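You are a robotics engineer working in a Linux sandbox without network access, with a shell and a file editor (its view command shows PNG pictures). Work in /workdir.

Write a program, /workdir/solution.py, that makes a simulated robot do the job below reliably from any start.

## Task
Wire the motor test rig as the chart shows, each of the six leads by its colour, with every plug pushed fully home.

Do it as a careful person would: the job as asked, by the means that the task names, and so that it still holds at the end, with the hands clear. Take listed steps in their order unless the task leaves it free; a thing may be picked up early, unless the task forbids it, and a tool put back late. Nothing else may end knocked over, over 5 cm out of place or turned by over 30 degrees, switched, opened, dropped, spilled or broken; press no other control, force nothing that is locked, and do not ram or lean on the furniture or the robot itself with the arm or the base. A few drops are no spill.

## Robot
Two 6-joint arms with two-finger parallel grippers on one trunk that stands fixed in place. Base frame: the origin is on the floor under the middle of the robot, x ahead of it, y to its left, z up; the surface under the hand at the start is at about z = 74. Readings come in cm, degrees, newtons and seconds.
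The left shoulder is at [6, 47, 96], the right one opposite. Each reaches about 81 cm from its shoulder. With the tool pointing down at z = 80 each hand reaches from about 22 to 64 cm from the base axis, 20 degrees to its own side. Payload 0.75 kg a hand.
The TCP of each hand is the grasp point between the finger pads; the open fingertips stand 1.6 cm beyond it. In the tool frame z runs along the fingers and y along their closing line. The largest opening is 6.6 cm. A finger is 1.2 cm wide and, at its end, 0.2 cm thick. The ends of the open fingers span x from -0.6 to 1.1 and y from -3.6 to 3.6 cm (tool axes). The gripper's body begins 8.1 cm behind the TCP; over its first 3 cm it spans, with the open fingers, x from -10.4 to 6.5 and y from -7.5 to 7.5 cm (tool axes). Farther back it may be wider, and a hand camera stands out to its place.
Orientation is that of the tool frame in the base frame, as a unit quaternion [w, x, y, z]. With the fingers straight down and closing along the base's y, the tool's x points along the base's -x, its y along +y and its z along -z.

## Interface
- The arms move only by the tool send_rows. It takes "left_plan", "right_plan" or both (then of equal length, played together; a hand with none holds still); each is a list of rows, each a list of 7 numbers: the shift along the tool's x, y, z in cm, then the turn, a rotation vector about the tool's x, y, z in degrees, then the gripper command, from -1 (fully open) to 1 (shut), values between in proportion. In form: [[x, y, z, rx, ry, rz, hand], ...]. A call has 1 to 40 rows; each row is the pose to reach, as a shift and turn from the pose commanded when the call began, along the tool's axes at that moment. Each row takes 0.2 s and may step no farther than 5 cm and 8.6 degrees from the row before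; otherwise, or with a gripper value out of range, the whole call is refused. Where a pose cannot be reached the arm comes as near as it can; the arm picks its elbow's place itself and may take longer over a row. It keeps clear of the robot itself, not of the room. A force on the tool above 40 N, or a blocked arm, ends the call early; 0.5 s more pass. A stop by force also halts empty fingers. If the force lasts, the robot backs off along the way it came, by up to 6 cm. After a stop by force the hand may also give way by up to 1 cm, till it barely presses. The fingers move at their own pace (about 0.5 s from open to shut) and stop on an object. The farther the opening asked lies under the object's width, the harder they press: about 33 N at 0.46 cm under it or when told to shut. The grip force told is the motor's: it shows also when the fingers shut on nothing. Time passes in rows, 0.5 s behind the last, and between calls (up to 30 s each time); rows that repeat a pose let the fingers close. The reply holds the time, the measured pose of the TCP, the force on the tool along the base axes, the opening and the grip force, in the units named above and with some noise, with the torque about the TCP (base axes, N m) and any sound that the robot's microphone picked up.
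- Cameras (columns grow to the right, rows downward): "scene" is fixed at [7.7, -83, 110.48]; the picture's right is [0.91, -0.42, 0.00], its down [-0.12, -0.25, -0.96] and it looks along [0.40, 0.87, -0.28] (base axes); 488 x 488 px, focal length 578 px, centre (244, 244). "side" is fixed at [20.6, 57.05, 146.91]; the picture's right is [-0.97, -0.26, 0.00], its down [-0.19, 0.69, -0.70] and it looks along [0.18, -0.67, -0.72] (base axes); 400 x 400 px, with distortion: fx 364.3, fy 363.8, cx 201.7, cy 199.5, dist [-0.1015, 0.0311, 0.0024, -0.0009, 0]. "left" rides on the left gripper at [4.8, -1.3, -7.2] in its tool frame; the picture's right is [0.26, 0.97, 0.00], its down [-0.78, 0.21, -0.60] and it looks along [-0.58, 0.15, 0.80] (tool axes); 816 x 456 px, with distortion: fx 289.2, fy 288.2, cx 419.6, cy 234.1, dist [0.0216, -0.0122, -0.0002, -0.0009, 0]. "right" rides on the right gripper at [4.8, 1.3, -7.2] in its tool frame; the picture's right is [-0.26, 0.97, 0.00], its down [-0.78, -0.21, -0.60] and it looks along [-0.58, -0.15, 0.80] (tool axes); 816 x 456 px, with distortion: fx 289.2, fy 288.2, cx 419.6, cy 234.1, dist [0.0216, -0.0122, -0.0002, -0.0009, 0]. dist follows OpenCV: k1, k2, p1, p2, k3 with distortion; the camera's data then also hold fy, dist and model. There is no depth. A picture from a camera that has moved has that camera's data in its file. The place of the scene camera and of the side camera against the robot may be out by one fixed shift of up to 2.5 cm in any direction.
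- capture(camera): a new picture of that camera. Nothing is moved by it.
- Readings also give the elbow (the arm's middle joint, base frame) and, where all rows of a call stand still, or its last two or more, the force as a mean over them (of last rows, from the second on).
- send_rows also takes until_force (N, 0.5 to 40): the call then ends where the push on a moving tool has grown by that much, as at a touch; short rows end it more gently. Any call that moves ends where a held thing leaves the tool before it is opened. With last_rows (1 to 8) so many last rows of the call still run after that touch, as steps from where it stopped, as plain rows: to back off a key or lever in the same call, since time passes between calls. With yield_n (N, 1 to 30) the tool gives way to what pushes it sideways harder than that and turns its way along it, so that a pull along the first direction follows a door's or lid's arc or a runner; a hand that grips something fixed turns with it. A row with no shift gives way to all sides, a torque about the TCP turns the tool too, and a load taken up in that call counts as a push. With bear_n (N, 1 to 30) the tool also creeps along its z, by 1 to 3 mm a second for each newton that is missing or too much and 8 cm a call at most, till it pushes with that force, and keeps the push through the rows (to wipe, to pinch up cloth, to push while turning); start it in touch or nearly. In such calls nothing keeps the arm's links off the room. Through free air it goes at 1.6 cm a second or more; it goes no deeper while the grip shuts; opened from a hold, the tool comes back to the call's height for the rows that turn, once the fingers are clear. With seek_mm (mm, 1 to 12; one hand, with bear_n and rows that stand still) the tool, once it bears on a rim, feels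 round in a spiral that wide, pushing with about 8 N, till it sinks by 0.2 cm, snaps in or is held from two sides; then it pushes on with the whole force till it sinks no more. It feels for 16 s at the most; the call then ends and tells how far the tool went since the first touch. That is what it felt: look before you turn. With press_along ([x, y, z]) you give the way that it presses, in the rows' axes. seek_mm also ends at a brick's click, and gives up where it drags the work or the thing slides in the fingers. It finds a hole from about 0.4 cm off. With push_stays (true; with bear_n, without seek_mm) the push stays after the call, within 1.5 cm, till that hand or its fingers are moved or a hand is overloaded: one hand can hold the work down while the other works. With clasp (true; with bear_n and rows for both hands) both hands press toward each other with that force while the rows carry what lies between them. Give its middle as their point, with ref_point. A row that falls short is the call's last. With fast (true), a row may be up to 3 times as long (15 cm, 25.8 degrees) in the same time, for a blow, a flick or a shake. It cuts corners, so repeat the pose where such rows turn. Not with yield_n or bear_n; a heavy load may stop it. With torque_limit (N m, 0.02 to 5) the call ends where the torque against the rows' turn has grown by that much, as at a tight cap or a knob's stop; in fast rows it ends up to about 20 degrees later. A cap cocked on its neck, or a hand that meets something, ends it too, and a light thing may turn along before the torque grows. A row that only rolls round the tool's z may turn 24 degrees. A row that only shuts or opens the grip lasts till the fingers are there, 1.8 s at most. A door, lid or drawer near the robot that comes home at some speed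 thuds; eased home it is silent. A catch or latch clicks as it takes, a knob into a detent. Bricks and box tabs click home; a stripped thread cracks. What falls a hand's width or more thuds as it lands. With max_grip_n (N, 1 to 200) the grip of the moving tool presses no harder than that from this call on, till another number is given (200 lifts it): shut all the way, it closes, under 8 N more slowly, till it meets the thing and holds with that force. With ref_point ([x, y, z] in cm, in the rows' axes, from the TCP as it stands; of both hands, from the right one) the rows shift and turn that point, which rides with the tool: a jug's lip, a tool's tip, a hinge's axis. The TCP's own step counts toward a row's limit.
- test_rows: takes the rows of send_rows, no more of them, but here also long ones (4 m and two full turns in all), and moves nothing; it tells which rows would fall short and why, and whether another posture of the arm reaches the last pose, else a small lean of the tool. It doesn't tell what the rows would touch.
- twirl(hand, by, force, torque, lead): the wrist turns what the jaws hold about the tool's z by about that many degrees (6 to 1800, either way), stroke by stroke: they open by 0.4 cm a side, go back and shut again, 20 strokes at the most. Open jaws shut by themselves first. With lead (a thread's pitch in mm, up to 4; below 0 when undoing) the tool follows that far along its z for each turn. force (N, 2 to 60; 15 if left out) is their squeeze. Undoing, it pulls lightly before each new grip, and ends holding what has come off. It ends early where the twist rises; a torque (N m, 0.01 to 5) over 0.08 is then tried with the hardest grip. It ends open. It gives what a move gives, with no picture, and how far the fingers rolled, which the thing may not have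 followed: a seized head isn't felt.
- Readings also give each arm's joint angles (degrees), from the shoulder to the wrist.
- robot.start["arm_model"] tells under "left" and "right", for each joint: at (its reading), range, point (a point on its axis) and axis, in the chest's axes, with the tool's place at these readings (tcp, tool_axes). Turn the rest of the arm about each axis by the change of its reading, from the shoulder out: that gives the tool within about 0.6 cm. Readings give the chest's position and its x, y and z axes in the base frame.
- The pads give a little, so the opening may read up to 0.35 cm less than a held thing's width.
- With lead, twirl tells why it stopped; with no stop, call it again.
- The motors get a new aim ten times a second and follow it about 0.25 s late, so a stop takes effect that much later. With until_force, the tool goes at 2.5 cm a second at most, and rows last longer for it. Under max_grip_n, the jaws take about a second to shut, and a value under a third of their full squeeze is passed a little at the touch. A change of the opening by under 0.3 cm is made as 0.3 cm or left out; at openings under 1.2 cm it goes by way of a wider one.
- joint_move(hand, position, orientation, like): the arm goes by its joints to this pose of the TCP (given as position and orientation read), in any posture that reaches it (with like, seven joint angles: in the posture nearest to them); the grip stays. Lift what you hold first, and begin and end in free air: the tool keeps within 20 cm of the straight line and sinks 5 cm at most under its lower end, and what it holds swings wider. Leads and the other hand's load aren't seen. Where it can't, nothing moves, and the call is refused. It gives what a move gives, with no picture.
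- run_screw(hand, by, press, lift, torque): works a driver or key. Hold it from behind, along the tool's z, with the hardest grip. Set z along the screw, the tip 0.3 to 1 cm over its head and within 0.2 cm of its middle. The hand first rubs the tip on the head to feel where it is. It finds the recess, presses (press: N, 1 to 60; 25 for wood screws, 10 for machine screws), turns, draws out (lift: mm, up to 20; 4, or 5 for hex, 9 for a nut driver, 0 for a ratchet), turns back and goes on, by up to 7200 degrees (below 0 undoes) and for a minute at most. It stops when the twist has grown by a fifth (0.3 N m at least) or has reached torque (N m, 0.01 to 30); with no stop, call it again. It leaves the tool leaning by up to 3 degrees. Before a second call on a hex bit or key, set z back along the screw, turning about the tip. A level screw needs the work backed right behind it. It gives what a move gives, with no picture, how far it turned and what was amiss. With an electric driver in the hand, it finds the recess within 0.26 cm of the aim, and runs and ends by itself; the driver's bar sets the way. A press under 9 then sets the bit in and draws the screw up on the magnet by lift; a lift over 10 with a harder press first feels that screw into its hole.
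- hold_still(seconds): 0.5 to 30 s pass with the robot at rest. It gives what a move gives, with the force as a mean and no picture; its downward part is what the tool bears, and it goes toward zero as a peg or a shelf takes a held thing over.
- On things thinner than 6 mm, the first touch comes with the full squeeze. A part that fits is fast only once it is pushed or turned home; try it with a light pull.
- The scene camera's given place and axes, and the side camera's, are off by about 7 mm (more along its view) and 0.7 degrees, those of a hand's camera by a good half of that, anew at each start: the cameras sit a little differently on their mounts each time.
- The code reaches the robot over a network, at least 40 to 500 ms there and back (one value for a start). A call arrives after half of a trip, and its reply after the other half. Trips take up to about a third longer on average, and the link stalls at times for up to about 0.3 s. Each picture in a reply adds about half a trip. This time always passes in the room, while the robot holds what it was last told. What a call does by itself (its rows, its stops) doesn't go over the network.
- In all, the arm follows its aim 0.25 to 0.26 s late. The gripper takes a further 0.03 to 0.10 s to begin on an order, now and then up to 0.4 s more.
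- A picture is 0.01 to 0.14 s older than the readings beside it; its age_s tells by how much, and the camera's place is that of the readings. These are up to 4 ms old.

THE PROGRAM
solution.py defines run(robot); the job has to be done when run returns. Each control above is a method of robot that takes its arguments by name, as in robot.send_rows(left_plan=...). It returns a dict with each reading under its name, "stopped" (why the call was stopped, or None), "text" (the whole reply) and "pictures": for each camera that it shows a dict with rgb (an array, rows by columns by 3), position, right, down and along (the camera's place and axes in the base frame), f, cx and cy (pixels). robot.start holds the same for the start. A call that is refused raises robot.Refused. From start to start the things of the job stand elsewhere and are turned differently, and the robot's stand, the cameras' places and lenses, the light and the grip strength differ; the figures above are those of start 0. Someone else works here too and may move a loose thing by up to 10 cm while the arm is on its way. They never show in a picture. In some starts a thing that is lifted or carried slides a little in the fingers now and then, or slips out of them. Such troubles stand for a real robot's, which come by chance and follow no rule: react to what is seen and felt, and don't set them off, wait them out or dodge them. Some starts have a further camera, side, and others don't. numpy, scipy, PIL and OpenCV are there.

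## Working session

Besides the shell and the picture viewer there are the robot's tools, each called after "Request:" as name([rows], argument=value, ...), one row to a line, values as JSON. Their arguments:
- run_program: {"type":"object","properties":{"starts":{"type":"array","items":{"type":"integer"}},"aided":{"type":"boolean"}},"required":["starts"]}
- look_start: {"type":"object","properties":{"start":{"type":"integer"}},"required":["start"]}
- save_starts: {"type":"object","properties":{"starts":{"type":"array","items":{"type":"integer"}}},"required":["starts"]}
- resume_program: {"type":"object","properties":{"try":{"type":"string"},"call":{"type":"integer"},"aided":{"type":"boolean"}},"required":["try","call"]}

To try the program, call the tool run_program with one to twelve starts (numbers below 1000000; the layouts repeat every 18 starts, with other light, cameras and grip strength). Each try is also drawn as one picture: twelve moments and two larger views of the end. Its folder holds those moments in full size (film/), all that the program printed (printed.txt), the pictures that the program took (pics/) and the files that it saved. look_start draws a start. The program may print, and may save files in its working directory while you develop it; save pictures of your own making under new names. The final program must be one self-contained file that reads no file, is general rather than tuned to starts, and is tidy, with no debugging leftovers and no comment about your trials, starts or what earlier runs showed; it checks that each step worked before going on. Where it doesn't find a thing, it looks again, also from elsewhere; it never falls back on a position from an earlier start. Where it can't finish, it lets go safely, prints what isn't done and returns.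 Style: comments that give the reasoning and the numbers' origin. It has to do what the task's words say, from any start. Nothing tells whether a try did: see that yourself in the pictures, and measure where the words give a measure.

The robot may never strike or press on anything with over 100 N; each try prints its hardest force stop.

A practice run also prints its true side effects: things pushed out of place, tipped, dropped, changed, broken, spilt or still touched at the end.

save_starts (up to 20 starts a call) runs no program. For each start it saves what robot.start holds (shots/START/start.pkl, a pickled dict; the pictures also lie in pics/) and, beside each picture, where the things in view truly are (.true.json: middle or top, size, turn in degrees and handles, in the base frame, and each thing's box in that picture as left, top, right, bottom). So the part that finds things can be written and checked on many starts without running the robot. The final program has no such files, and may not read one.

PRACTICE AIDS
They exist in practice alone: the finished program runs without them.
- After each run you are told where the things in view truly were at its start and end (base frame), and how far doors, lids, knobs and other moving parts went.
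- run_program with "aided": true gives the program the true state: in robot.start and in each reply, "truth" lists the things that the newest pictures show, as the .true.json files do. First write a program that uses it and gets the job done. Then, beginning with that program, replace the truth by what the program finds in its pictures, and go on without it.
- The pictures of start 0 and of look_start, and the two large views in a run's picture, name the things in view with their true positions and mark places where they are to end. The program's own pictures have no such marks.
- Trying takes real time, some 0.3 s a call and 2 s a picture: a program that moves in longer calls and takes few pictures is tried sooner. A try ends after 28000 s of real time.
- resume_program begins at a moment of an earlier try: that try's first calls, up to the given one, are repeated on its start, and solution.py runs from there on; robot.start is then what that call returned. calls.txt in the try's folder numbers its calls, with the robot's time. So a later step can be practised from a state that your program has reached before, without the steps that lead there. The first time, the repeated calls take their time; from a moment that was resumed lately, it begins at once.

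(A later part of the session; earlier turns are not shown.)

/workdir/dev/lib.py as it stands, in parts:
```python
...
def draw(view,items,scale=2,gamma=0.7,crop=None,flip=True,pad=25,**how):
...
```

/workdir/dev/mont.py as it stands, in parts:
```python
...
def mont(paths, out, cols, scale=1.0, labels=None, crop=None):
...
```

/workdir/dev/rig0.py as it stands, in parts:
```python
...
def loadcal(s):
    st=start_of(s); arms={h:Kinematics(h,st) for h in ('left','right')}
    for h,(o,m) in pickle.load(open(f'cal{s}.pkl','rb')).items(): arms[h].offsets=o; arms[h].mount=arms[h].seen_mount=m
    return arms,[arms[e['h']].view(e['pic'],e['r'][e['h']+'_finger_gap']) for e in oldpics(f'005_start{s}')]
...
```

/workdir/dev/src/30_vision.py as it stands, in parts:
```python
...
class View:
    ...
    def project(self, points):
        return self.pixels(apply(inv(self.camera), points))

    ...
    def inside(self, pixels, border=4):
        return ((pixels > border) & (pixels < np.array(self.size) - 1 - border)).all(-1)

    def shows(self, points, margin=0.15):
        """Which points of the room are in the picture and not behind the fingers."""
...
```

```bash
cd /workdir; cat dev/src/30_vision.py dev/src/40_hand.py
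```

```text
# ------------------------------------------------------------------ fitting solid models to pictures

class Solid:
    """A convex part: the hull of some points, grown by a radius.

    look says how its outline shows: EDGE as any change of colour, LINE as a thin light line, a colour
    direction as a step up along it towards the inside, and None if the part merely hides others.
    """

    def __init__(self, points, radius=0.0, look=EDGE, weight=1.0):
        self.points, self.radius, self.look, self.weight = np.array(points, float), radius, look, weight
        self.planes = None
        if np.linalg.matrix_rank(self.points - self.points[0], tol=1e-6) == 3:
            self.planes = np.unique(ConvexHull(self.points).equations.round(6), axis=0) - [0, 0, 0, radius]

    def outline(self, eye, step):
        """Points of the silhouette as seen from eye, with their outward normals."""
        rays = self.points - eye
        ahead = unit(unit(rays).mean(0))
        side = unit(np.cross(ahead, [0.31, 0.53, 0.79]))
        flat = rays @ np.c_[side, np.cross(ahead, side)] / np.maximum(rays @ ahead, 1e-3)[:, None]
        order = cv2.convexHull((flat * 1e3).astype(np.float32), returnPoints=False)[:, 0]
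        a, b = self.points[order], self.points[np.roll(order, -1)]
        normals = unit(np.cross(b - eye, a - eye))
        length = np.degrees(norm(np.cross(unit(a - eye), unit(b - eye)), axis=1))
        count = np.ceil(length / step - 0.25).astype(int).clip(0)
        which = np.repeat(np.arange(len(a)), count)
        share = (np.arange(len(which)) - np.repeat(np.cumsum(count) - count, count) + 0.5) / count[which]
        return a[which] + share[:, None] * (b - a)[which] + self.radius * normals[which], normals[which]

    def hides(self, eye, points, margin=0.0):
        """Which of the points lie behind or inside this part, grown by the margin."""
        if self.planes is None:
            return np.zeros(len(points), bool)
        outside = self.planes[:, :3] @ eye + self.planes[:, 3] - margin
        rate = (points - eye) @ self.planes[:, :3].T
        cross = -outside / np.where(np.abs(rate) < 1e-9, 1e-9, rate)
        enter = np.where(rate < 0, cross, 0).max(1)
        return (enter < np.where(rate >= 0, cross, np.inf).min(1)) & (enter < 1)


def box(x, y, z, radius=0.0, **how):
    """A box with rounded edges, from its extent along each axis."""
    spans = [{low + radius, high - radius} if high > low else {low} for low, high in (x, y, z)]
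    return Solid(list(itertools.product(*spans)), radius, **how)


def rod(axis, spans, centre=(0, 0, 0), **how):
    """A cylinder, cone or disc along an axis, from (place along it, radius) pairs."""
    angle = np.linspace(0, 2 * np.pi, 16, endpoint=False)
    rings = [np.c_[np.full(16, at), radius * np.cos(angle), radius * np.sin(angle)] for at, radius in spans]
    return Solid(np.roll(np.vstack(rings), axis, axis=1) + centre, **how)


class View:
    """A hand camera's picture, freed of distortion, with the joint angles and opening that go with it."""

    def __init__(self, picture, arm, joints, gap):
        self.arm, self.joints, self.gap = arm, joints, gap
        self.spots, self.matches = None, {}
        self.focal = np.array([picture["f"], picture.get("fy", picture["f"])], float)
        self.centre = np.array([picture["cx"], picture["cy"]], float)
        self.rgb = np.ascontiguousarray(picture["rgb"][..., :3])
        self.size = self.rgb.shape[1::-1]
        lens = np.array([[self.focal[0], 0, self.centre[0]], [0, self.focal[1], self.centre[1]], [0, 0, 1]])
        maps = cv2.initUndistortRectifyMap(lens, np.array(picture.get("dist", np.zeros(5)), float), None, lens,
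                                           self.size, cv2.CV_32FC1)
        self.rgb = cv2.remap(self.rgb, *maps, cv2.INTER_CUBIC, borderMode=cv2.BORDER_REPLICATE)
        self.refresh()

    def refresh(self):
        """Works out the camera's pose under the arm's present calibration."""
        self.tool = self.arm.forward(self.joints + self.arm.offsets)
        self.camera = self.tool @ self.arm.mount

    def pixels(self, local):
        return local[:, :2] / np.maximum(local[:, 2:], 1e-3) * self.focal + self.centre

    def project(self, points):
        return self.pixels(apply(inv(self.camera), points))

    def rays(self, pixels):
        return np.c_[(pixels - self.centre) / self.focal, np.ones(len(pixels))] @ self.camera[:3, :3].T

    def on_level(self, pixels, height):
        rays = self.rays(pixels)
        return self.camera[:3, 3] + rays * (height - self.camera[2, 3]) / np.minimum(rays[:, 2:], -1e-3)

    def colours(self, pixels):
        grid = (pixels if pixels.ndim == 3 else pixels[None]).astype(np.float32)
        out = cv2.remap(self.rgb, grid, None, cv2.INTER_LINEAR, borderMode=cv2.BORDER_REPLICATE)
        return out.reshape(*pixels.shape[:-1], 3).astype(np.float32)

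    def inside(self, pixels, border=4):
        return ((pixels > border) & (pixels < np.array(self.size) - 1 - border)).all(-1)

    def shows(self, points, margin=0.15):
        """Which points of the room are in the picture and not behind the fingers."""
        seen = self.inside(self.project(points))
        local, eye = apply(inv(self.tool), points), self.arm.mount[:3, 3]
        for side in (1, -1):
            mirror, shift = np.array([1, side, 1]), np.array([0, self.gap / 2, 0])
            for part in FINGER:
                seen &= ~part.hides(eye * mirror - shift, local * mirror - shift, margin)
        return seen


def edge_offsets(view, pixels, normals, looks, reach):
    """For each outline point, how many pixels outward the picture has its edge, and that edge's contrast."""
    steps = np.arange(-reach - 1.5, reach + 1.6, 0.5)
    line = pixels[:, None] + steps[:, None] * normals[:, None]
    along = normals[:, None, ::-1] * [1, -1]
    profile = sum(view.colours(line + k * along) for k in (-1, 0, 1)) / 3
    profile = gaussian_filter1d(profile, 1.0 + reach / 8, axis=1)
    slope = profile[:, :-4] - profile[:, 4:]
    grey = profile.mean(2)
    response = np.einsum("nsc,nc->ns", slope, looks[:, :3])
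    response += looks[:, 3:4] * norm(slope, axis=2) / np.sqrt(3)
    response += looks[:, 4:5] * (2 * grey[:, 2:-2] - grey[:, :-4] - grey[:, 4:]) * 2
    before, here, after, steps = response[:, :-2], response[:, 1:-1], response[:, 2:], steps[3:-3]
    # Of the peaks, a near and fairly strong one beats a far and somewhat stronger one.
    merit = np.where((here >= before) & (here > after), np.sqrt(here.clip(0)), 0) * np.exp(-0.7 * (steps / reach) ** 2)
    best = np.arange(len(pixels)), merit.argmax(1)
    bend = np.minimum(before[best] + after[best] - 2 * here[best], -1e-6)
    return steps[best[1]] + 0.25 * (before[best] - after[best]) / bend, np.where(merit[best] > 0, here[best], 0)


def visible_outline(view, solids, frame, step=0.6, fingers=True):
    """The outline points of a model that the view can see: points and normals in the model's frame, and their parts."""
    eye = apply(inv(frame), view.camera[:3, 3])
    shown = [k for k, solid in enumerate(solids) if solid.look is not None]
    pieces = [solids[k].outline(eye, step) for k in shown]
    points, normals = (np.vstack([piece[k] for piece in pieces]) for k in (0, 1))
    owner = np.repeat(shown, [len(piece[0]) for piece in pieces])
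    # Tested a little outside the outline and in front of it, so that the surface a part sits on does not hide it.
    probe = points + 0.05 * normals + 0.12 * unit(eye - points)
    keep = view.shows(apply(frame, points)) if fingers else view.inside(view.project(apply(frame, points)))
    for k, solid in enumerate(solids):
        keep &= (owner == k) | ~solid.hides(eye, probe)
    return points[keep], normals[keep], owner[keep]


def edge_rows(view, solids, frame, reach, **how):
    """Compares a model's outline with a picture.

    Gives for each outline point how its pixel moves with a nudge of the model, how far off the
    picture's edge is, how much it should count and which part it belongs to.
    """
    points, normals, owner = visible_outline(view, solids, frame, **how)
    if not len(points):
        return np.zeros((0, 6)), np.zeros(0), np.zeros(0), owner
    to_camera = inv(view.camera) @ frame
    local, across = apply(to_camera, points), normals @ to_camera[:2, :3].T
    looks = np.array([solid.look or (0,) * 5 for solid in solids], float)[owner]
    offset, contrast = edge_offsets(view, view.pixels(local), unit(across), looks, reach)
    scale = view.focal[0] / (local[:, 2] * norm(across, axis=1))
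    motion = scale[:, None] * np.c_[normals, np.radians(np.cross(points, normals))]
    # Steps of under 4 grey levels are grain; from 15 on an edge counts in full.
    weight = ((contrast - 4) / 11).clip(0, 1) * np.array([solid.weight for solid in solids])[owner]
    return motion, offset, weight, owner


class Fit(NamedTuple):
    frame: np.ndarray
    share: float        # the share of the visible outline that lies on an edge of the picture
    count: int          # the number of visible outline points
    spread: np.ndarray  # what is left of the uncertainty, as a standard deviation of each of the six nudges


def fit_model(views, solids, frame, sigma, reaches=(6, 4, 3, 2, 2), prior=None, **how):
    """Moves a model until its outline lies on the edges of the pictures.

    solids is a list of parts, or a function that gives one for a view. sigma says how far the pose may
    stray from the prior along and about each of its own axes.
    """
    prior = frame if prior is None else prior
    stiffness = np.diag(1 / np.square(sigma))
    for reach in reaches:
        rows = [edge_rows(view, solids(view) if callable(solids) else solids, frame, reach, **how) for view in views]
        motion, offset, weight = (np.concatenate([row[k] for row in rows]) for k in range(3))
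        step, back, left = np.zeros(6), between(frame, prior), offset
        for _ in range(4):
            # Neighbouring points share their errors, so each is trusted to no better than a pixel.
            robust = weight / (1 + (left / (0.3 * reach)) ** 2) ** 2 / max(1, 0.3 * reach) ** 2
            normal = motion.T @ (robust[:, None] * motion) + stiffness
            step = np.linalg.solve(normal, motion.T @ (robust * offset) + stiffness @ back)
            left = offset - motion @ step
        frame = nudged(frame, step)
    share = float(np.sum((weight > 0.15) * np.exp(-0.5 * left ** 2)) / max(len(left), 1))
    return Fit(frame, share, len(left), np.sqrt(np.diag(inv(normal))))
# ------------------------------------------------------------------ the hand and its calibration

# The finger on the +y side in the tool's frame, with the jaws shut (measured from the hand camera's pictures).
# These hulls cover it generously and tell what it hides: the wedge, the round knuckle and the root.
FINGER = [
    Solid([(-0.14, 0, 1.66), (0.87, 0, 1.68), (-0.14, 0.2, 1.66), (0.85, 0.2, 1.68), (-2.96, 0.78, -6),
           (2.0, 0.6, -4.2), (2.06, 2.9, -4.5), (-2.4, 3.2, -6)], look=None),
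    rod(1, [(0.62, 1.15), (3.5, 1.15)], (1.75, 0, -4.95), look=None),
    box((-3.0, 2.0), (0.78, 3.9), (-8.0, -5.6), look=None),
]
# The three straight edges that always stand out against the background: front, tip and back.
FINGER_EDGES = np.array([[(-0.22, 0.016, 1.41), (-2.31, 0.597, -4.25)],
                         [(-0.09, -0.008, 1.65), (0.81, 0.003, 1.675)],
                         [(0.854, 0.245, 1.57), (1.344, 1.32, -0.89)]])


def finger_edges(view):
    shift = [0, view.gap / 2, 0]
    return [Solid((edge + shift) * [1, side, 1]) for edge in FINGER_EDGES for side in (1, -1)]


def calibrate_mount(arm, views):
    """Finds where the camera sits on the tool from the fingers' edges; tells whether they were found."""
    for view in views:
        view.camera = arm.given_mount
    # The stated error of a hand camera is about 4 mm and 0.4 degrees, up to 40 pixels at the fingers.
    starts = [pose([x, y, 0]) for x in (-0.4, 0, 0.4) for y in (-0.5, 0, 0.5)]
    fits = [fit_model(views, finger_edges, start, [0.5, 0.5, 0.5, 0.6, 0.6, 0.6], (16, 10, 6, 3, 2),
                      prior=np.eye(4), fingers=False, step=1.0) for start in starts]
    best = max(fits, key=lambda fit: fit.share)
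    arm.mount = arm.seen_mount = inv(best.frame) @ arm.given_mount
    for view in views:
        view.refresh()
    return best.share > 0.6


def keypoints(view):
    """Directions (in the camera's axes) and descriptors of the distinct spots outside the fingers."""
    if view.spots is None:
        grey = cv2.cvtColor(view.rgb, cv2.COLOR_RGB2GRAY)
        grey = (255 * (grey / 255) ** 0.7).astype(np.uint8)
        found, described = cv2.SIFT_create(1500, contrastThreshold=0.025).detectAndCompute(grey, None)
        # SIFT doubles the picture first, which shifts its results by a quarter pixel.
        pixels = np.array([spot.pt for spot in found]).reshape(-1, 2) - 0.25
        described = np.zeros((0, 128), np.float32) if described is None else described
        free = view.shows(view.camera[:3, 3] + 30 * view.rays(pixels), 0.25)
        view.spots = ((pixels[free] - view.centre) / view.focal,
                      np.sqrt(described[free] / (described[free].sum(1, keepdims=True) + 1e-9)))
    return view.spots


def matched_spots(first, second):
    """The spots that two pictures share, checked for being consistent with some camera motion."""
    if second not in first.matches:
        (here, looks), (there, others) = keypoints(first), keypoints(second)
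        first.matches[second] = np.zeros((0, 4))
        if min(len(here), len(there)) >= 15:
            likeness = looks @ others.T
            top = np.argsort(-likeness, axis=1)[:, :2]
            nearest, runner_up = (2 - 2 * np.take_along_axis(likeness, top, 1)).T
            mutual = likeness.argmax(0)[top[:, 0]] == np.arange(len(here))
            pairs = np.c_[here, there[top[:, 0]]][mutual & (nearest < 0.75 ** 2 * runner_up)]
            if len(pairs) >= 15:
                _, good = cv2.findEssentialMat(pairs[:, :2], pairs[:, 2:], np.eye(3), cv2.RANSAC, 0.999,
                                               1 / first.focal[0])
                if good is not None and good.sum() >= 12:
                    first.matches[second] = pairs[good[:, 0] > 0]
    return first.matches[second]


def calibrate_joints(arms, views):
    """Finds the joint offsets under which the rays to matched spots meet; gives the median miss in pixels."""
    pairs = [(i, j, matched_spots(views[i], views[j])) for i, j in itertools.combinations(range(len(views)), 2)
             if 3 < norm(views[i].camera[:3, 3] - views[j].camera[:3, 3]) < 32]
    pairs = [(i, j, spots[::len(spots) // 60 + 1]) for i, j, spots in pairs if len(spots)]
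    if len(pairs) < len(views):
        return np.inf
    first, second = (np.concatenate([np.full(len(pair[2]), pair[k]) for pair in pairs]) for k in (0, 1))
    spots = np.vstack([pair[2] for pair in pairs])
    here, there = np.c_[spots[:, :2], np.ones(len(spots))], np.c_[spots[:, 2:], np.ones(len(spots))]
    # The wrist's offsets reach several degrees; the mount is known from the fingers to about 0.4 mm and 0.2 degrees.
    sigma = np.tile([1.5, 1.5, 1.5, 5, 5, 5, 0.02, 0.02, 0.03, 0.1, 0.1, 0.1], len(arms))

    def misses(values):
        for arm, own in zip(arms, (values * sigma).reshape(-1, 12)):
            arm.offsets, arm.mount = own[:6], pose(own[6:9], rot(own[9:])) @ arm.seen_mount
        for view in views:
            view.refresh()
        cameras = np.array([view.camera for view in views])
        axes_a, axes_b = cameras[first, :3, :3], cameras[second, :3, :3]
        ray_a, ray_b = np.einsum("nij,nj->ni", axes_a, here), np.einsum("nij,nj->ni", axes_b, there)
        base = cameras[second, :3, 3] - cameras[first, :3, 3]
        plane_a, plane_b = np.cross(base, ray_a), np.cross(base, ray_b)
        slopes = np.c_[np.einsum("ni,nij->nj", plane_a, axes_b[:, :, :2]),
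                       np.einsum("ni,nij->nj", plane_b, axes_a[:, :, :2])]
        return views[0].focal[0] * (plane_a * ray_b).sum(1) / norm(slopes, axis=1)

    values = np.concatenate([np.r_[arm.offsets, np.zeros(6)] for arm in arms]) / sigma
    for tolerance in (30, 20, 10, 6, 4, 2, 1, 1, 0.6, 0.6, 0.6):
        miss = misses(values)
        slope = np.array([(misses(values + 1e-3 * step) - miss) / 1e-3 for step in np.eye(len(values))]).T
        # Each spot enters many pairs, so a single match is trusted to only four times the tolerance.
        weight = 1 / (1 + (miss / tolerance) ** 2) ** 2 / (4 * tolerance) ** 2
        values = values - np.linalg.solve(slope.T @ (weight[:, None] * slope) + np.eye(len(values)),
                                          slope.T @ (weight * miss) + values)
    return float(np.median(np.abs(misses(values))))
```

```bash
cd /workdir; cat dev/lib.py dev/base.py dev/rig2.py dev/plug0.py dev/rig0.py; cat solution.py
```

```text
"""dev loader: executes the src parts in one namespace"""
import glob as _g, os as _os
for _f in sorted(_g.glob('/workdir/dev/src/*.py')):
    exec(compile(open(_f).read(),_f,'exec'))
import pickle
np.set_printoptions(precision=2,suppress=True,linewidth=170)
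from mont import mont
def start_of(n): return pickle.load(open(f'/workdir/shots/{n}/start.pkl','rb'))
def oldpics(run): return [e for e in pickle.load(open(f'/workdir/runs/{run}/log.pkl','rb')) if e['kind']=='pic']
def draw(view,items,scale=2,gamma=0.7,crop=None,flip=True,pad=25,**how):
    im=(255*(view.rgb[...,::-1]/255.)**gamma).astype(np.uint8)
    im=cv2.resize(im,None,fx=scale,fy=scale,interpolation=cv2.INTER_CUBIC); allp=[]
    for k,(solids,frame) in enumerate(items):
        p,n,o=visible_outline(view,solids,frame,**how)
        if not len(p): continue
        uv=(view.project(apply(frame,p))+0.5)*scale-0.5; allp.append(uv)
        for u in uv: cv2.circle(im,(int(round(u[0]*16)),int(round(u[1]*16))),12,[(0,255,255),(255,0,255),(255,255,0)][k%3],-1,cv2.LINE_AA,4)
    if crop=='auto' and allp:
        a=np.vstack(allp); lo=np.maximum(a.min(0)-pad*scale,0).astype(int); hi=(a.max(0)+pad*scale).astype(int); im=im[lo[1]:hi[1],lo[0]:hi[0]]
    elif isinstance(crop,tuple): im=im[int(max(crop[1],0)*scale):int(crop[3]*scale),int(max(crop[0],0)*scale):int(crop[2]*scale)]
    return np.ascontiguousarray(im[::-1,::-1]) if flip else im
import numpy as np, pickle, time, cv2
from scipy.spatial.transform import Rotation as Rot
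np.set_printoptions(precision=2,suppress=True,linewidth=170)
def q2R(q): return Rot.from_quat([q[1],q[2],q[3],q[0]]).as_matrix()
def rv2R(v): return cv2.Rodrigues(np.asarray(v,float))[0]
def R2rv(R): return Rot.from_matrix(R).as_rotvec()
def Rx(a): return rv2R([np.radians(a),0,0])
def Ry(a): return rv2R([0,np.radians(a),0])
def Rz(a): return rv2R([0,0,np.radians(a)])
DOWN=np.diag([-1.,1,-1])
def toolR(yaw=0,pitch=0,roll=0): return Rz(yaw)@Rx(roll)@Ry(-pitch)@DOWN
SIDE={'left':1,'right':-1}
def shoulder(h): return np.array([6,47*SIDE[h],96.])
def reach(h,p,R): return np.linalg.norm(np.asarray(p)-19.97*R[:,2]-shoulder(h))
def fk(h,q,full=False):
    s=-SIDE[h]; q=np.asarray(q,float)
    if len(q)==7: q=q[[0,1,3,4,5,6]]
    p=shoulder(h); R=np.eye(3); P=[];A=[]
    for qi,ax,d in zip(q,([0,0,s],[0,1,0],[0,1,0],[0,0,s],[0,1,0],[0,0,s]),([0,0,0],[5.955,0,30],[0,0,30],[0,0,0],[0,0,0],[0,0,19.97])):
        P.append(p);A.append(R@ax); R=R@rv2R(np.array(ax)*np.radians(qi)); p=p+R@d
    return (p,R,np.array(P),np.array(A)) if full else (p,R)
def ik(h,p,R):
    s=-SIDE[h]; w=np.asarray(p)-19.97*R[:,2]-shoulder(h)
    q0=np.arctan2(w[1],w[0]); r=np.hypot(w[0],w[1]); d=np.linalg.norm(w)
    L1=np.hypot(5.955,30);L2=30;off=np.arctan2(5.955,30)
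    c=np.clip((d*d-L1*L1-L2*L2)/(2*L1*L2),-1,1); e=np.arccos(c)
    q1=np.arctan2(r,w[2])-np.arctan2(L2*np.sin(e),L1+L2*np.cos(e))-off; q2=e+off
    W=(rv2R([0,0,q0])@rv2R([0,q1+q2,0])).T@R
    q4=np.arccos(np.clip(W[2,2],-1,1)); q3=np.arctan2(W[1,2],W[0,2]); q5=np.arctan2(W[2,1],-W[2,0])
    return np.degrees([s*q0,q1,q2,s*q3,q4,s*q5])
class Bot:
    def __init__(s,robot):
        s.robot=robot; s.r=robot.start; s.log=[]; s.g={'left':-1,'right':-1}
        s.cmd={h:s.pose(h) for h in SIDE}
    def pose(s,h): return np.array(s.r[h+'_position'],float),q2R(s.r[h+'_orientation'])
    def rows(s,h,rows,**kw):
        r=s.robot.send_rows(**{h+'_plan':[[float(x) for x in w] for w in rows]},**kw); s.r=r
        p0,R0=s.cmd[h]; s.g[h]=rows[-1][6]
        s.cmd[h]=(p0+R0@np.array(rows[-1][:3]),R0@rv2R(np.radians(rows[-1][3:6])))
        if r['stopped']: print('STOP',r['stopped']); s.cmd[h]=s.pose(h)
        s.log.append(dict(kind='move',h=h,cmd=s.cmd[h],r={k:v for k,v in r.items() if k!='pictures'},kw=kw))
        return r
    def go(s,h,p,R,g=None,step=3.,hold=0,**kw):
        g=s.g[h] if g is None else g
        if reach(h,p,R)>59.8: print('unreachable',p,reach(h,p,R)); return None
        p0,R0=s.cmd[h]; d=R0.T@(np.array(p)-p0); rv=np.degrees(R2rv(R0.T@R))
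        n=int(min(38,max(1,np.ceil(np.linalg.norm(d)/step),np.ceil(np.linalg.norm(rv)/7))))
        rows=[list(d*k/n)+list(rv*k/n)+[g] for k in range(1,n+1)]
        return s.rows(h,rows+[rows[-1]]*hold,**kw)
    def err(s,h,p=None,R=None):
        if p is None: p,R=s.cmd[h]
        pm,Rm=s.pose(h); return pm-p,np.degrees(R2rv(Rm@R.T))
    def cap(s,c,tag=''):
        r=s.robot.capture(camera=c); pic=r['pictures'][c]
        s.log.append(dict(kind='pic',h=c,pic=pic,r={k:v for k,v in s.r.items() if k!='pictures'},truth=r.get('truth'),cmd=s.cmd.get(c),tag=tag)); return pic
    def save(s,name='log.pkl'): pickle.dump(s.log,open(name,'wb'))
from rig0 import *
from shapefit import *
def tab(t): return [box((-t[0],0.1),(-t[1],t[1]),(0,t[2]))]
def sock(kind,y,z,w,h,x=0.,look=LINE):
    return box((x,x),(y-w,y+w),(z-h,z+h),look=look) if kind=='r' else rod(0,[(x,w)],(0,y,z),look=look)
M={}
M['driver']=(lambda x:[box((0,x[0]),(-x[1],x[1]),(0,x[2]),x[3])]+tab(x[4:7])+[sock('r',x[7]*k,x[8],x[9],x[10]) for k in (2.5,1.5,0.5)]+[sock('c',-0.5*x[7],x[8],x[11],0),sock('r',-1.5*x[7],x[8],x[12],x[13]),sock('c',-2.5*x[7],x[8],x[14],0)],
   [8,11.3,7.2,0.3,2,1.15,0.2,3.6,3.7,0.69,0.36,0.26,0.69,0.33,0.36],[[51.62,-4.29]])
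M['motor']=(lambda x:[box((0,x[0]),(-x[1],x[1]),(0,x[2]),x[3])]+tab(x[4:7])+[box((x[7],x[8]),(-x[9],x[9]),(x[2],x[10]),0.08,look=LIGHT),sock('r',0,x[11],x[12],x[13],x[7],DARK),
    box((x[14],x[15]),(-x[16],x[16]),(x[2],x[17]),x[18])],
   [7,2.7,2.4,0.25,2,1.15,0.2,0.0,1.9,1.2,5.0,3.7,0.68,0.33,1.8,6,2.1,7,0.3],[[51.1,29.1],[51.2,21.25],[51.3,13.25]])
M['probe']=(lambda x:[box((0,x[0]),(-x[1],x[1]),(0,x[2]),x[3])]+tab(x[4:7])+[sock('c',0,x[7],x[8],0),rod(2,[(x[9],x[11]),(x[10],x[11])],(x[12],0,0))],[4.6,2.4,6.7,0.3,2,1.15,0.2,3.7,0.26,7.7,8.2,1.7,2.3],[[51.94,-21.3]])
M['jog']=(lambda x:[box((0,x[0]),(-x[1],x[1]),(0,x[2]),x[3])]+tab(x[4:7])+[sock('r',0,x[7],x[8],x[9]),rod(2,[(x[2],x[11]),(x[10],x[11])],(x[12],0,0)),rod(2,[(x[10],x[14]),(x[13],x[14])],(x[12],0,0))],[7.6,3.4,6.7,0.3,2,1.15,0.2,3.7,0.69,0.33,7.2,2.7,3.9,8.3,2.1],[[52.1,-29.77]])
M['supply']=(lambda x:[box((0,x[0]),(-x[1],x[1]),(0,x[2]),x[3])]+tab(x[4:7])+[sock('c',0,x[7],x[8],0)],[9.6,3.9,6.7,0.3,2,1.15,0.2,3.7,0.36],[[52.35,-39.81]])
if __name__=='__main__':
    arms,V=loadcal(0); ims=[]
    for name,(f,x,ps) in M.items():
        G=[]
        for p in ps:
            F=flat_pose([*p,74],1.1); c=apply(F,[0,0,3.7])
            W=[v for v in V if v.shows(c[None])[0] and norm(v.camera[:3,3]-c)<40 and unit(c-v.camera[:3,3])[0]>0.4]
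            G.append(dict(views=W,frame=F,prior=F,sigma=[1,1,0.03,0.1,0.1,3]))
        x,s=shape_fit(lambda x,v,g:f(x),x,0.4,G,[10,8,6,5,4,3,2,2],verbose=False)
        print(name,np.round(x,3).tolist(),'\n   ',s)
        for g in G:
            print('   ',len(g['views']),g['frame'][:3,3],heading_of(g['frame']).round(2),np.median([fit_model([v],f(x),g['frame'],[1e-3]*6,(2,)).share for v in g['views']]).round(2))
        g=G[len(G)//2]; W=sorted(g['views'],key=lambda v:norm(v.camera[:3,3]-g['frame'][:3,3]))
        for v in (W[2],W[len(W)*3//4]):
            im=draw(v,[(f(x),g['frame'])],3,crop='auto',pad=8); k=min(320/im.shape[1],380/im.shape[0]); ims.append(cv2.resize(im,None,fx=k,fy=k,interpolation=cv2.INTER_AREA))
    mont(ims[0::2]+ims[1::2],'../v/a.png',5)
from rig0 import *
from shapefit import *
def flatplug(x,key,tip): return [box((-x[0],0),(-x[1],x[1]),(-x[2],x[2]),x[3],look=key),box((-0.1,x[4]),(-x[5],x[5]),(-x[6],x[6]),0.03,look=tip),rod(0,[(-x[0]+.05,x[7]),(-x[0]-x[8],x[9])],look=key)]
def roundplug(x,key,tip): return [box((-x[0],0),(-x[1],x[1]),(-x[2],x[2]),x[3],look=key),rod(0,[(-0.1,x[5]),(x[4],x[5])],look=tip),rod(0,[(-x[0]+.05,x[7]),(-x[0]-x[8],x[9])],look=key)]
K={'red':(.6,-.3,-.3,0,0),'green':(-.7,1,-.3,0,0),'blue':(-.6,-.1,.7,0,0),'yellow':(.3,.3,-.6,0,0),'white':LIGHT,'black':DARK}
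T={'motor':(flatplug,[3.0,0.85,0.6,0.15,0.9,0.6,0.25,0.35,1.6,0.22],[('red',40.5,16.6,-103),('red',39.3,11.1,-103),('green',43.6,27.2,-94),('green',43.2,21.6,-94),('blue',43.2,4.6,-64),('blue',45.7,-0.1,-57)],1.3),
   'yellow':(roundplug,[3.0,0.65,0.65,0.15,1.5,0.18,0.25,0.35,1.6,0.22],[('yellow',46.1,-9.4,-112),('yellow',43,-14.6,-108)],1.0),
   'white':(flatplug,[3.0,0.85,0.6,0.15,1.1,0.6,0.23,0.35,1.6,0.22],[('white',43.7,-20.1,-126),('white',40.4,-24.6,-126)],1.1),
   'black':(roundplug,[3.0,0.65,0.65,0.15,1.0,0.27,0.25,0.35,1.6,0.22],[('black',42.9,-39.4,-107),('black',44.6,-34.0,-107)],1.2)}
if __name__=='__main__':
    arms,V=loadcal(0); ims=[]
    for name,(f,x,ps,ahead) in T.items():
        G=[]
        for c,px,py,yaw in ps:
            F=flat_pose([px,py,74.45],yaw+90)@pose([ahead,0,0]); m=F[:3,3]
            W=[v for v in V if v.shows(m[None])[0] and norm(v.camera[:3,3]-m)<22]
            G.append(dict(views=W,frame=F,prior=F,sigma=[1,1,0.3,3,3,5],c=c))
        mod=lambda x,v,g:f(x,K[g['c']],EDGE)
        x,s=shape_fit(mod,x,0.3,G,[14,12,10,8,6,5,4,3,2,2],verbose=False)
        print(name,np.round(x,3).tolist(),'\n   ',s)
        for g in G:
            print('   ',len(g['views']),g['frame'][:3,3],between(g['prior'],g['frame']),np.median([fit_model([v],mod(x,v,g),g['frame'],[1e-3]*6,(2,)).share for v in g['views']]).round(2))
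        g=G[-1]; W=sorted(g['views'],key=lambda v:norm(v.camera[:3,3]-g['frame'][:3,3]))
        for v in (W[1],W[len(W)*3//4]):
            im=draw(v,[(mod(x,v,g),g['frame'])],4,crop='auto',pad=8); k=min(400/im.shape[1],380/im.shape[0]); ims.append(cv2.resize(im,None,fx=k,fy=k,interpolation=cv2.INTER_AREA))
    mont(ims[0::2]+ims[1::2],'../v/a.png',4)
from cal1 import *
def loadcal(s):
    st=start_of(s); arms={h:Kinematics(h,st) for h in ('left','right')}
    for h,(o,m) in pickle.load(open(f'cal{s}.pkl','rb')).items(): arms[h].offsets=o; arms[h].mount=arms[h].seen_mount=m
    return arms,[arms[e['h']].view(e['pic'],e['r'][e['h']+'_finger_gap']) for e in oldpics(f'005_start{s}')]
def ortho(V,frame,us,vs,maxd=25,mincos=0.5):
    """plane x=0 of the frame; picture right = -y, up = z"""
    g=np.stack(np.meshgrid(us,vs),-1); P=apply(frame,np.c_[np.zeros(g[...,0].size),-g[...,0].ravel(),g[...,1].ravel()])
    acc=[]
    for v in V:
        d=P-v.camera[:3,3]; ok=v.shows(P)&(norm(d,axis=1)<maxd)&(unit(d)@frame[:3,0]>mincos)
        if not ok.any(): continue
        c=v.colours(v.project(P).reshape(*g.shape)).reshape(-1,3); c[~ok]=np.nan; acc.append(c)
    import warnings; warnings.simplefilter('ignore')
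    return np.nan_to_num(np.nanmedian(acc,0)).reshape(len(vs),len(us),3)
if __name__=='__main__':
    arms,V=loadcal(0)
    def gp(i,x,y,y0): return V[i].on_level(np.array([[815-x/2,455-(y0+y/2)]]),74)[0]
    U={'driver':(gp(76,638,497,130),gp(76,1567,447,130)),'X':(gp(20,250,520,130),gp(20,507,520,130)),'Z':(gp(20,620,523,130),gp(20,840,523,130)),
       'probe':(gp(52,655,422,100),gp(52,820,430,100)),'jog':(gp(52,920,440,100),gp(52,1203,461,100)),'supply':(gp(44,952,452,100),gp(44,1218,465,100))}
    for k,(a,b) in U.items(): print(k,(a+b)/2,norm(a-b),np.degrees(np.arctan2((a-b)[1],(a-b)[0]))-90)
    g=np.stack(np.meshgrid(np.arange(32,-42,-0.045),np.arange(68,50,-0.045)),-1); P=np.c_[g[...,1].ravel(),g[...,0].ravel(),np.full(g[...,0].size,74.)]
    a,b=U['driver']; F=flat_pose((a+b)/2,np.degrees(np.arctan2((a-b)[1],(a-b)[0]))-90)
    im=ortho([v for v in V if v.arm.hand=='right'],F,np.arange(-12,12,0.015),np.arange(7,-1,-0.015))
    im=(255*(im/255)**0.7).astype(np.uint8)[...,::-1].copy()
    for u in range(-12,12): cv2.line(im,(int((u+12)/0.015),0),(int((u+12)/0.015),15),(0,0,255)); cv2.putText(im,str(-u),(int((u+12)/0.015)+2,28),0,0.45,(0,0,255))
    for z in range(0,7): cv2.line(im,(0,int((7-z)/0.015)),(15,int((7-z)/0.015)),(0,0,255)); cv2.putText(im,str(z),(18,int((7-z)/0.015)),0,0.45,(0,0,255))
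    cv2.imwrite('../v/a.png',im)
import sys; sys.path.insert(0,'/workdir/dev')
from base import *
def run(robot):
    b=Bot(robot); out=open('fric.txt','w')
    b.go('right',[30,-40,100],toolR())
    for h in ('left','right'):
        sg=SIDE[h]
        if h=='right': b.go('left',[30,20,92],toolR(0,20)); b.go('left',[30,40,100],toolR())
        b.go(h,[27,18*sg,92],toolR(0,-25)) if 0 else None
        b.go(h,[38,30*sg,88],toolR(0,0)); b.go(h,[44,34*sg,80],toolR(0,-20))
        for g in (-1,-0.7,-0.4,-0.1,0.2,0.45,0.6,0.8,1):
            r=b.go(h,*b.cmd[h],g=g,hold=2); b.cap(h,'finger'); print(h,g,r[h+'_finger_gap'],file=out)
        b.go(h,[38,30*sg,88],toolR(0,0),g=-1)
        p=np.array([46,3*sg,82.]);R=toolR(0,35); b.go(h,p,R)
        q0=ik(h,p,R)
        seq=list(np.arange(1,9))+list(np.arange(7,-9,-1))+list(np.arange(-7,3))
        if h=='right': seq=[3,6,6,6,6,3,0,0,0,5,-4,3,-2,1,0,0]
        for k in seq:
            q=q0+k*0.25*np.array([1,1,1,1,1,1]); r=b.go(h,*fk(h,q))
            print(h,k,r['time_s'],ik(h,*b.pose(h))-q0,ik(h,*b.pose(h))-q,r[h+'_wrist_force'],file=out)
        for t in (2,5,10):
            b.r=robot.hold_still(seconds=t); print(h,'hold',t,ik(h,*b.pose(h))-q,b.r[h+'_wrist_force'],file=out)
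    b.save(); out.close()
```

View /workdir/start0/pics/000_scene.png

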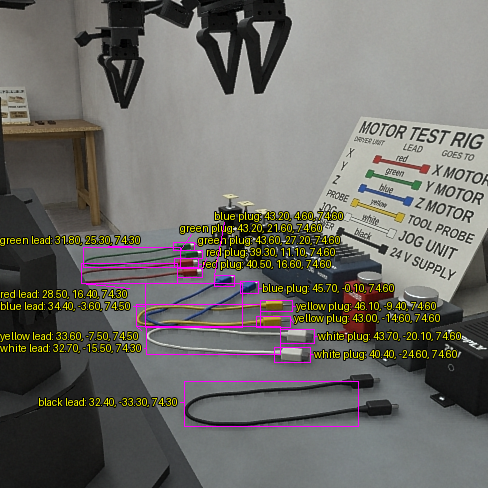

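```bash
cd /workdir/dev; cat cal1.py shapefit.py mont.py; ls ../runs/005_start0 ../runs/006_start0 ../shots/0 ../shots/0/pics; cat ../shots/0/pics/000_scene.true.json | head -c 2500
```

```text
from lib import *
import time,sys
def load(s,sub=None):
    st=start_of(s); arms={h:Kinematics(h,st) for h in ('left','right')}
    F=oldpics(f'006_start{s}'); P=oldpics(f'005_start{s}')
    for h,a in arms.items():
        V=[a.view(e['pic'],e['r'][h+'_finger_gap']) for e in F if e['h']==h]
        ok=calibrate_mount(a,[V[i] for i in (0,3,6)])
    V=[arms[e['h']].view(e['pic'],e['r'][e['h']+'_finger_gap']) for e in P]
    return arms,V
if __name__=='__main__':
  for s in (0,9):
    arms,V=load(s)
    for a in arms.values(): print('mount',between(a.given_mount,a.mount))
    ref=None
    for sub in (V,V[0::3],V[1::3],V[2::3]):
        for a in arms.values(): a.offsets=np.zeros(6)
        for v in V: v.refresh()
        t=time.time(); m=calibrate_joints(list(arms.values()),sub)
        print(s,len(sub),round(m,3),round(time.time()-t,1),*[(a.offsets,between(np.eye(4),a.mount@inv(a.seen_mount))) for a in arms.values()])
        for v in V: v.refresh()
        C=np.array([v.tool[:3,3] for v in V])
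        if ref is None: ref=C; pickle.dump({h:(a.offsets,a.mount) for h,a in arms.items()},open(f'cal{s}.pkl','wb'))
        else: print('   diff mm',10*(C-ref)[2:38].mean(0),10*(C-ref)[2:38].std(0),10*(C-ref)[38:].mean(0),10*(C-ref)[38:].std(0))
from lib import *
def bary(solid,P,N):
    """for outline points: two vertices and share"""
    Q=P-solid.radius*N; V=solid.points
    h=np.abs(np.einsum('nvk,nk->nv',V[None]-Q[:,None],N)); o=np.argsort(h,1)[:,:2]
    a,b=V[o[:,0]],V[o[:,1]]; t=((Q-a)*(b-a)).sum(1)/np.maximum(((b-a)**2).sum(1),1e-9)
    return o,t.clip(0,1)
def shape_fit(model,x,xsig,groups,reaches,verbose=True,**how):
    """groups: list of dict(views, frame, prior, sigma[, key]); model(x,view,group)->solids"""
    x=np.array(x,float); x0=x.copy(); nx=len(x); n=nx+6*len(groups)
    for reach in reaches:
        J=[];r=[];w=[]
        for gi,g in enumerate(groups):
            cache={}
            for v in g['views']:
                key=g.get('cachekey',lambda v:0)(v)
                if key not in cache:
                    S=model(x,v,g); cache[key]=(S,[model(x+1e-3*np.eye(nx)[k],v,g) for k in range(nx)])
                S,Sd=cache[key]
                P,N,own=visible_outline(v,S,g['frame'],**how)
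                if not len(P): continue
                m,off,wt,own=edge_rows(v,S,g['frame'],reach,**how)
                sc=norm(m[:,:3],axis=1); Jx=np.zeros((len(P),n)); Jx[:,nx+6*gi:nx+6*gi+6]=m
                for k in np.unique(own):
                    i=own==k; o,t=bary(S[k],P[i],N[i])
                    for j in range(nx):
                        if len(Sd[j][k].points)!=len(S[k].points): continue
                        d=(Sd[j][k].points-S[k].points)/1e-3; dr=(Sd[j][k].radius-S[k].radius)/1e-3
                        if dr==0 and not d.any(): continue
                        Jx[i,j]=sc[i]*(((d[o[:,0]]*(1-t[:,None])+d[o[:,1]]*t[:,None])*N[i]).sum(1)+dr)
                J.append(Jx);r.append(off);w.append(wt)
        J=np.vstack(J);r=np.concatenate(r);w=np.concatenate(w)
        st=1/np.square(np.r_[xsig*np.ones(nx),np.concatenate([g['sigma'] for g in groups])])
        back=np.r_[x0-x,np.concatenate([between(g['frame'],g['prior']) for g in groups])]
        left=r
        for _ in range(5):
            rb=w/(1+(left/(0.3*reach))**2)**2/max(1,0.3*reach)**2
            H=J.T@(rb[:,None]*J)+np.diag(st); d=np.linalg.solve(H,J.T@(rb*r)+st*back); left=r-J@d
        x+=d[:nx]
        for gi,g in enumerate(groups): g['frame']=nudged(g['frame'],d[nx+6*gi:nx+6*gi+6])
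        if verbose: print(reach,len(r),'med',np.median(np.abs(left[w>0.3])).round(3),'share',np.mean((w>0.15)&(np.abs(left)<1)).round(2))
    return x,np.sqrt(np.diag(inv(H)))[:nx]
import sys, cv2, numpy as np
def mont(paths, out, cols, scale=1.0, labels=None, crop=None):
    ims=[]
    for i,p in enumerate(paths):
        im=cv2.imread(p) if isinstance(p,str) else p
        if im is None: im=np.zeros_like(ims[0]) if ims else np.zeros((100,100,3),np.uint8); ims.append(im); continue
        if crop: im=im[crop[1]:crop[3],crop[0]:crop[2]]
        if scale!=1: im=cv2.resize(im,None,fx=scale,fy=scale,interpolation=cv2.INTER_CUBIC if scale>1 else cv2.INTER_AREA)
        im=im.copy()
        if labels: cv2.putText(im,str(labels[i]),(4,16),cv2.FONT_HERSHEY_SIMPLEX,0.55,(0,255,255),1,cv2.LINE_AA)
        ims.append(im)
    h=max(i.shape[0] for i in ims); w=max(i.shape[1] for i in ims)
    rows=(len(ims)+cols-1)//cols
    M=np.zeros((rows*h,cols*w,3),np.uint8)
    for k,im in enumerate(ims):
        r,c=divmod(k,cols); M[r*h:r*h+im.shape[0],c*w:c*w+im.shape[1]]=im
    cv2.imwrite(out,M)
../runs/005_start0:
calls.txt
film
film.png
log.pkl
pics
printed.txt
sfm.pkl
solution.py

../runs/006_start0:
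calls.txt
film
film.png
fric.txt
log.pkl
pics
printed.txt
solution.py

../shots/0:
pics
start.pkl

../shots/0/pics:
000_left.json
000_left.png
000_left.true.json
000_right.json
000_right.png
000_right.true.json
000_scene.json
000_scene.png
000_scene.true.json
000_side.json
000_side.png
000_side.true.json
{"time_s": 0.0, "things": [{"name": "red lead", "centre": [28.5, 16.4, 74.3], "corners": [[21.5, 19.7, 74.2], [20.6, 15.9, 74.2], [37.3, 11.6, 74.6], [38.5, 17.1, 74.6]], "top_z": 74.6, "box": [81, 263, 177, 283]}, {"name": "red plug", "centre": [40.5, 16.6, 74.6], "size": [1.7, 1.2, 4.4], "yaw": -103.0, "tilt": 90, "foot_top_z": [74.0, 75.2], "box": [174, 258, 198, 267]}, {"name": "red plug", "centre": [39.3, 11.1, 74.6], "size": [1.7, 1.2, 4.4], "yaw": -103.0, "tilt": 90, "foot_top_z": [74.0, 75.2], "box": [177, 268, 202, 277]}, {"name": "green lead", "centre": [31.8, 25.3, 74.3], "corners": [[24.1, 27.8, 74.2], [23.7, 24.5, 74.2], [41.2, 21.8, 74.6], [41.6, 27.4, 74.6]], "top_z": 74.6, "box": [83, 247, 180, 267]}, {"name": "green plug", "centre": [43.6, 27.2, 74.6], "size": [1.7, 1.2, 4.4], "yaw": -94.0, "tilt": 90, "foot_top_z": [74.0, 75.2], "box": [173, 242, 194, 250]}, {"name": "green plug", "centre": [43.2, 21.6, 74.6], "size": [1.7, 1.2, 4.4], "yaw": -94.0, "tilt": 90, "foot_top_z": [74.0, 75.2], "box": [180, 250, 202, 258]}, {"name": "blue lead", "centre": [34.4, -3.6, 74.5], "corners": [[41.4, 3.7, 74.6], [26.7, -5.3, 74.7], [28.4, -9.2, 74.6], [44.1, -1.2, 74.6]], "top_z": 74.8, "box": [145, 283, 242, 327]}, {"name": "blue plug", "centre": [43.2, 4.6, 74.6], "size": [1.7, 1.2, 4.4], "yaw": -64.0, "tilt": 90, "foot_top_z": [74.0, 75.2], "box": [214, 275, 234, 286]}, {"name": "blue plug", "centre": [45.7, -0.1, 74.6], "size": [1.7, 1.2, 4.4], "yaw": -57.0, "tilt":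 90, "foot_top_z": [74.0, 75.2], "box": [240, 281, 258, 293]}, {"name": "yellow lead", "centre": [33.6, -7.5, 74.5], "corners": [[27.7, -2.6, 74.6], [25.6, -6.0, 74.2], [40.8, -13.9, 74.6], [44.0, -8.5, 74.6]], "top_z": 74.9, "box": [136, 304, 260, 326]}, {"name": "yellow plug", "centre": [46.1, -9.4, 74.6], "size": [1.3, 1.3, 5.0], "yaw": -112.0, "tilt": 90, "foot_top_z": [74.0, 75.3], "box": [260, 300, 292, 311]}, {"name": "yellow plug", "centre": [43.0, -14.6, 74.6], "size": [1.3, 1.3, 5.0], "yaw": -108.0, "tilt": 90, "foot_top_z": [74.0, 75.3], "box": [256, 316, 290, 327]}, {"name": "white lead", "centre": [32.7, -15.5, 74.3], "corners": [[27.4, -9.3, 74.2], [25.3, -11.9, 74.2], [38.8, -23.4, 74.6], [42.1, -18.9, 74.6]], "top_z": 74.6, "box": [146, 326, 280, 354]}, {"name": "white plug", "centre": [43.7, -20.1, 74.6], "size": [1.7, 1.2, 4.5], "yaw": -126.0, "tilt": 90, "foot_top_z": [74.0, 75.2], "box": [280, 329, 314, 343]}, {"name": "white plug", "centre": [40.4, -24.6, 74.6], "siz
```

```bash
cd /workdir/dev; export OMP_NUM_THREADS=1; cat > plug1.py <<'E'
from rig0 import *
arms,V=loadcal(0); ims=[]
for name,p in [('white',(43.7,-19.5)),('white',(40.4,-24.0)),('black',(42.9,-39.4)),('black',(44.6,-34)),('yellow',(46.1,-8.8)),('red',(40.5,17.2))]:
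    m=np.array([*p,74.5])
    W=sorted([v for v in V if v.shows(m[None])[0] and v.inside(v.project(m[None]),40)[0]],key=lambda v:norm(v.camera[:3,3]-m))
    for v in (W[0],W[2],W[4]):
        d=norm(v.camera[:3,3]-m); u=v.project(m[None])[0]; r=3.5*289/d
        im=draw(v,[],4,crop=(u[0]-r,u[1]-r,u[0]+r,u[1]+r)); k=260/max(im.shape[:2]); im=cv2.resize(im,None,fx=k,fy=k,interpolation=cv2.INTER_AREA)
        cv2.putText(im,f'{V.index(v)} d{d:.0f}',(3,14),0,0.5,(0,255,255)); ims.append(im)
mont(ims,'../v/a.png',6)
E
python plug1.py
```

```text
(no output)
```

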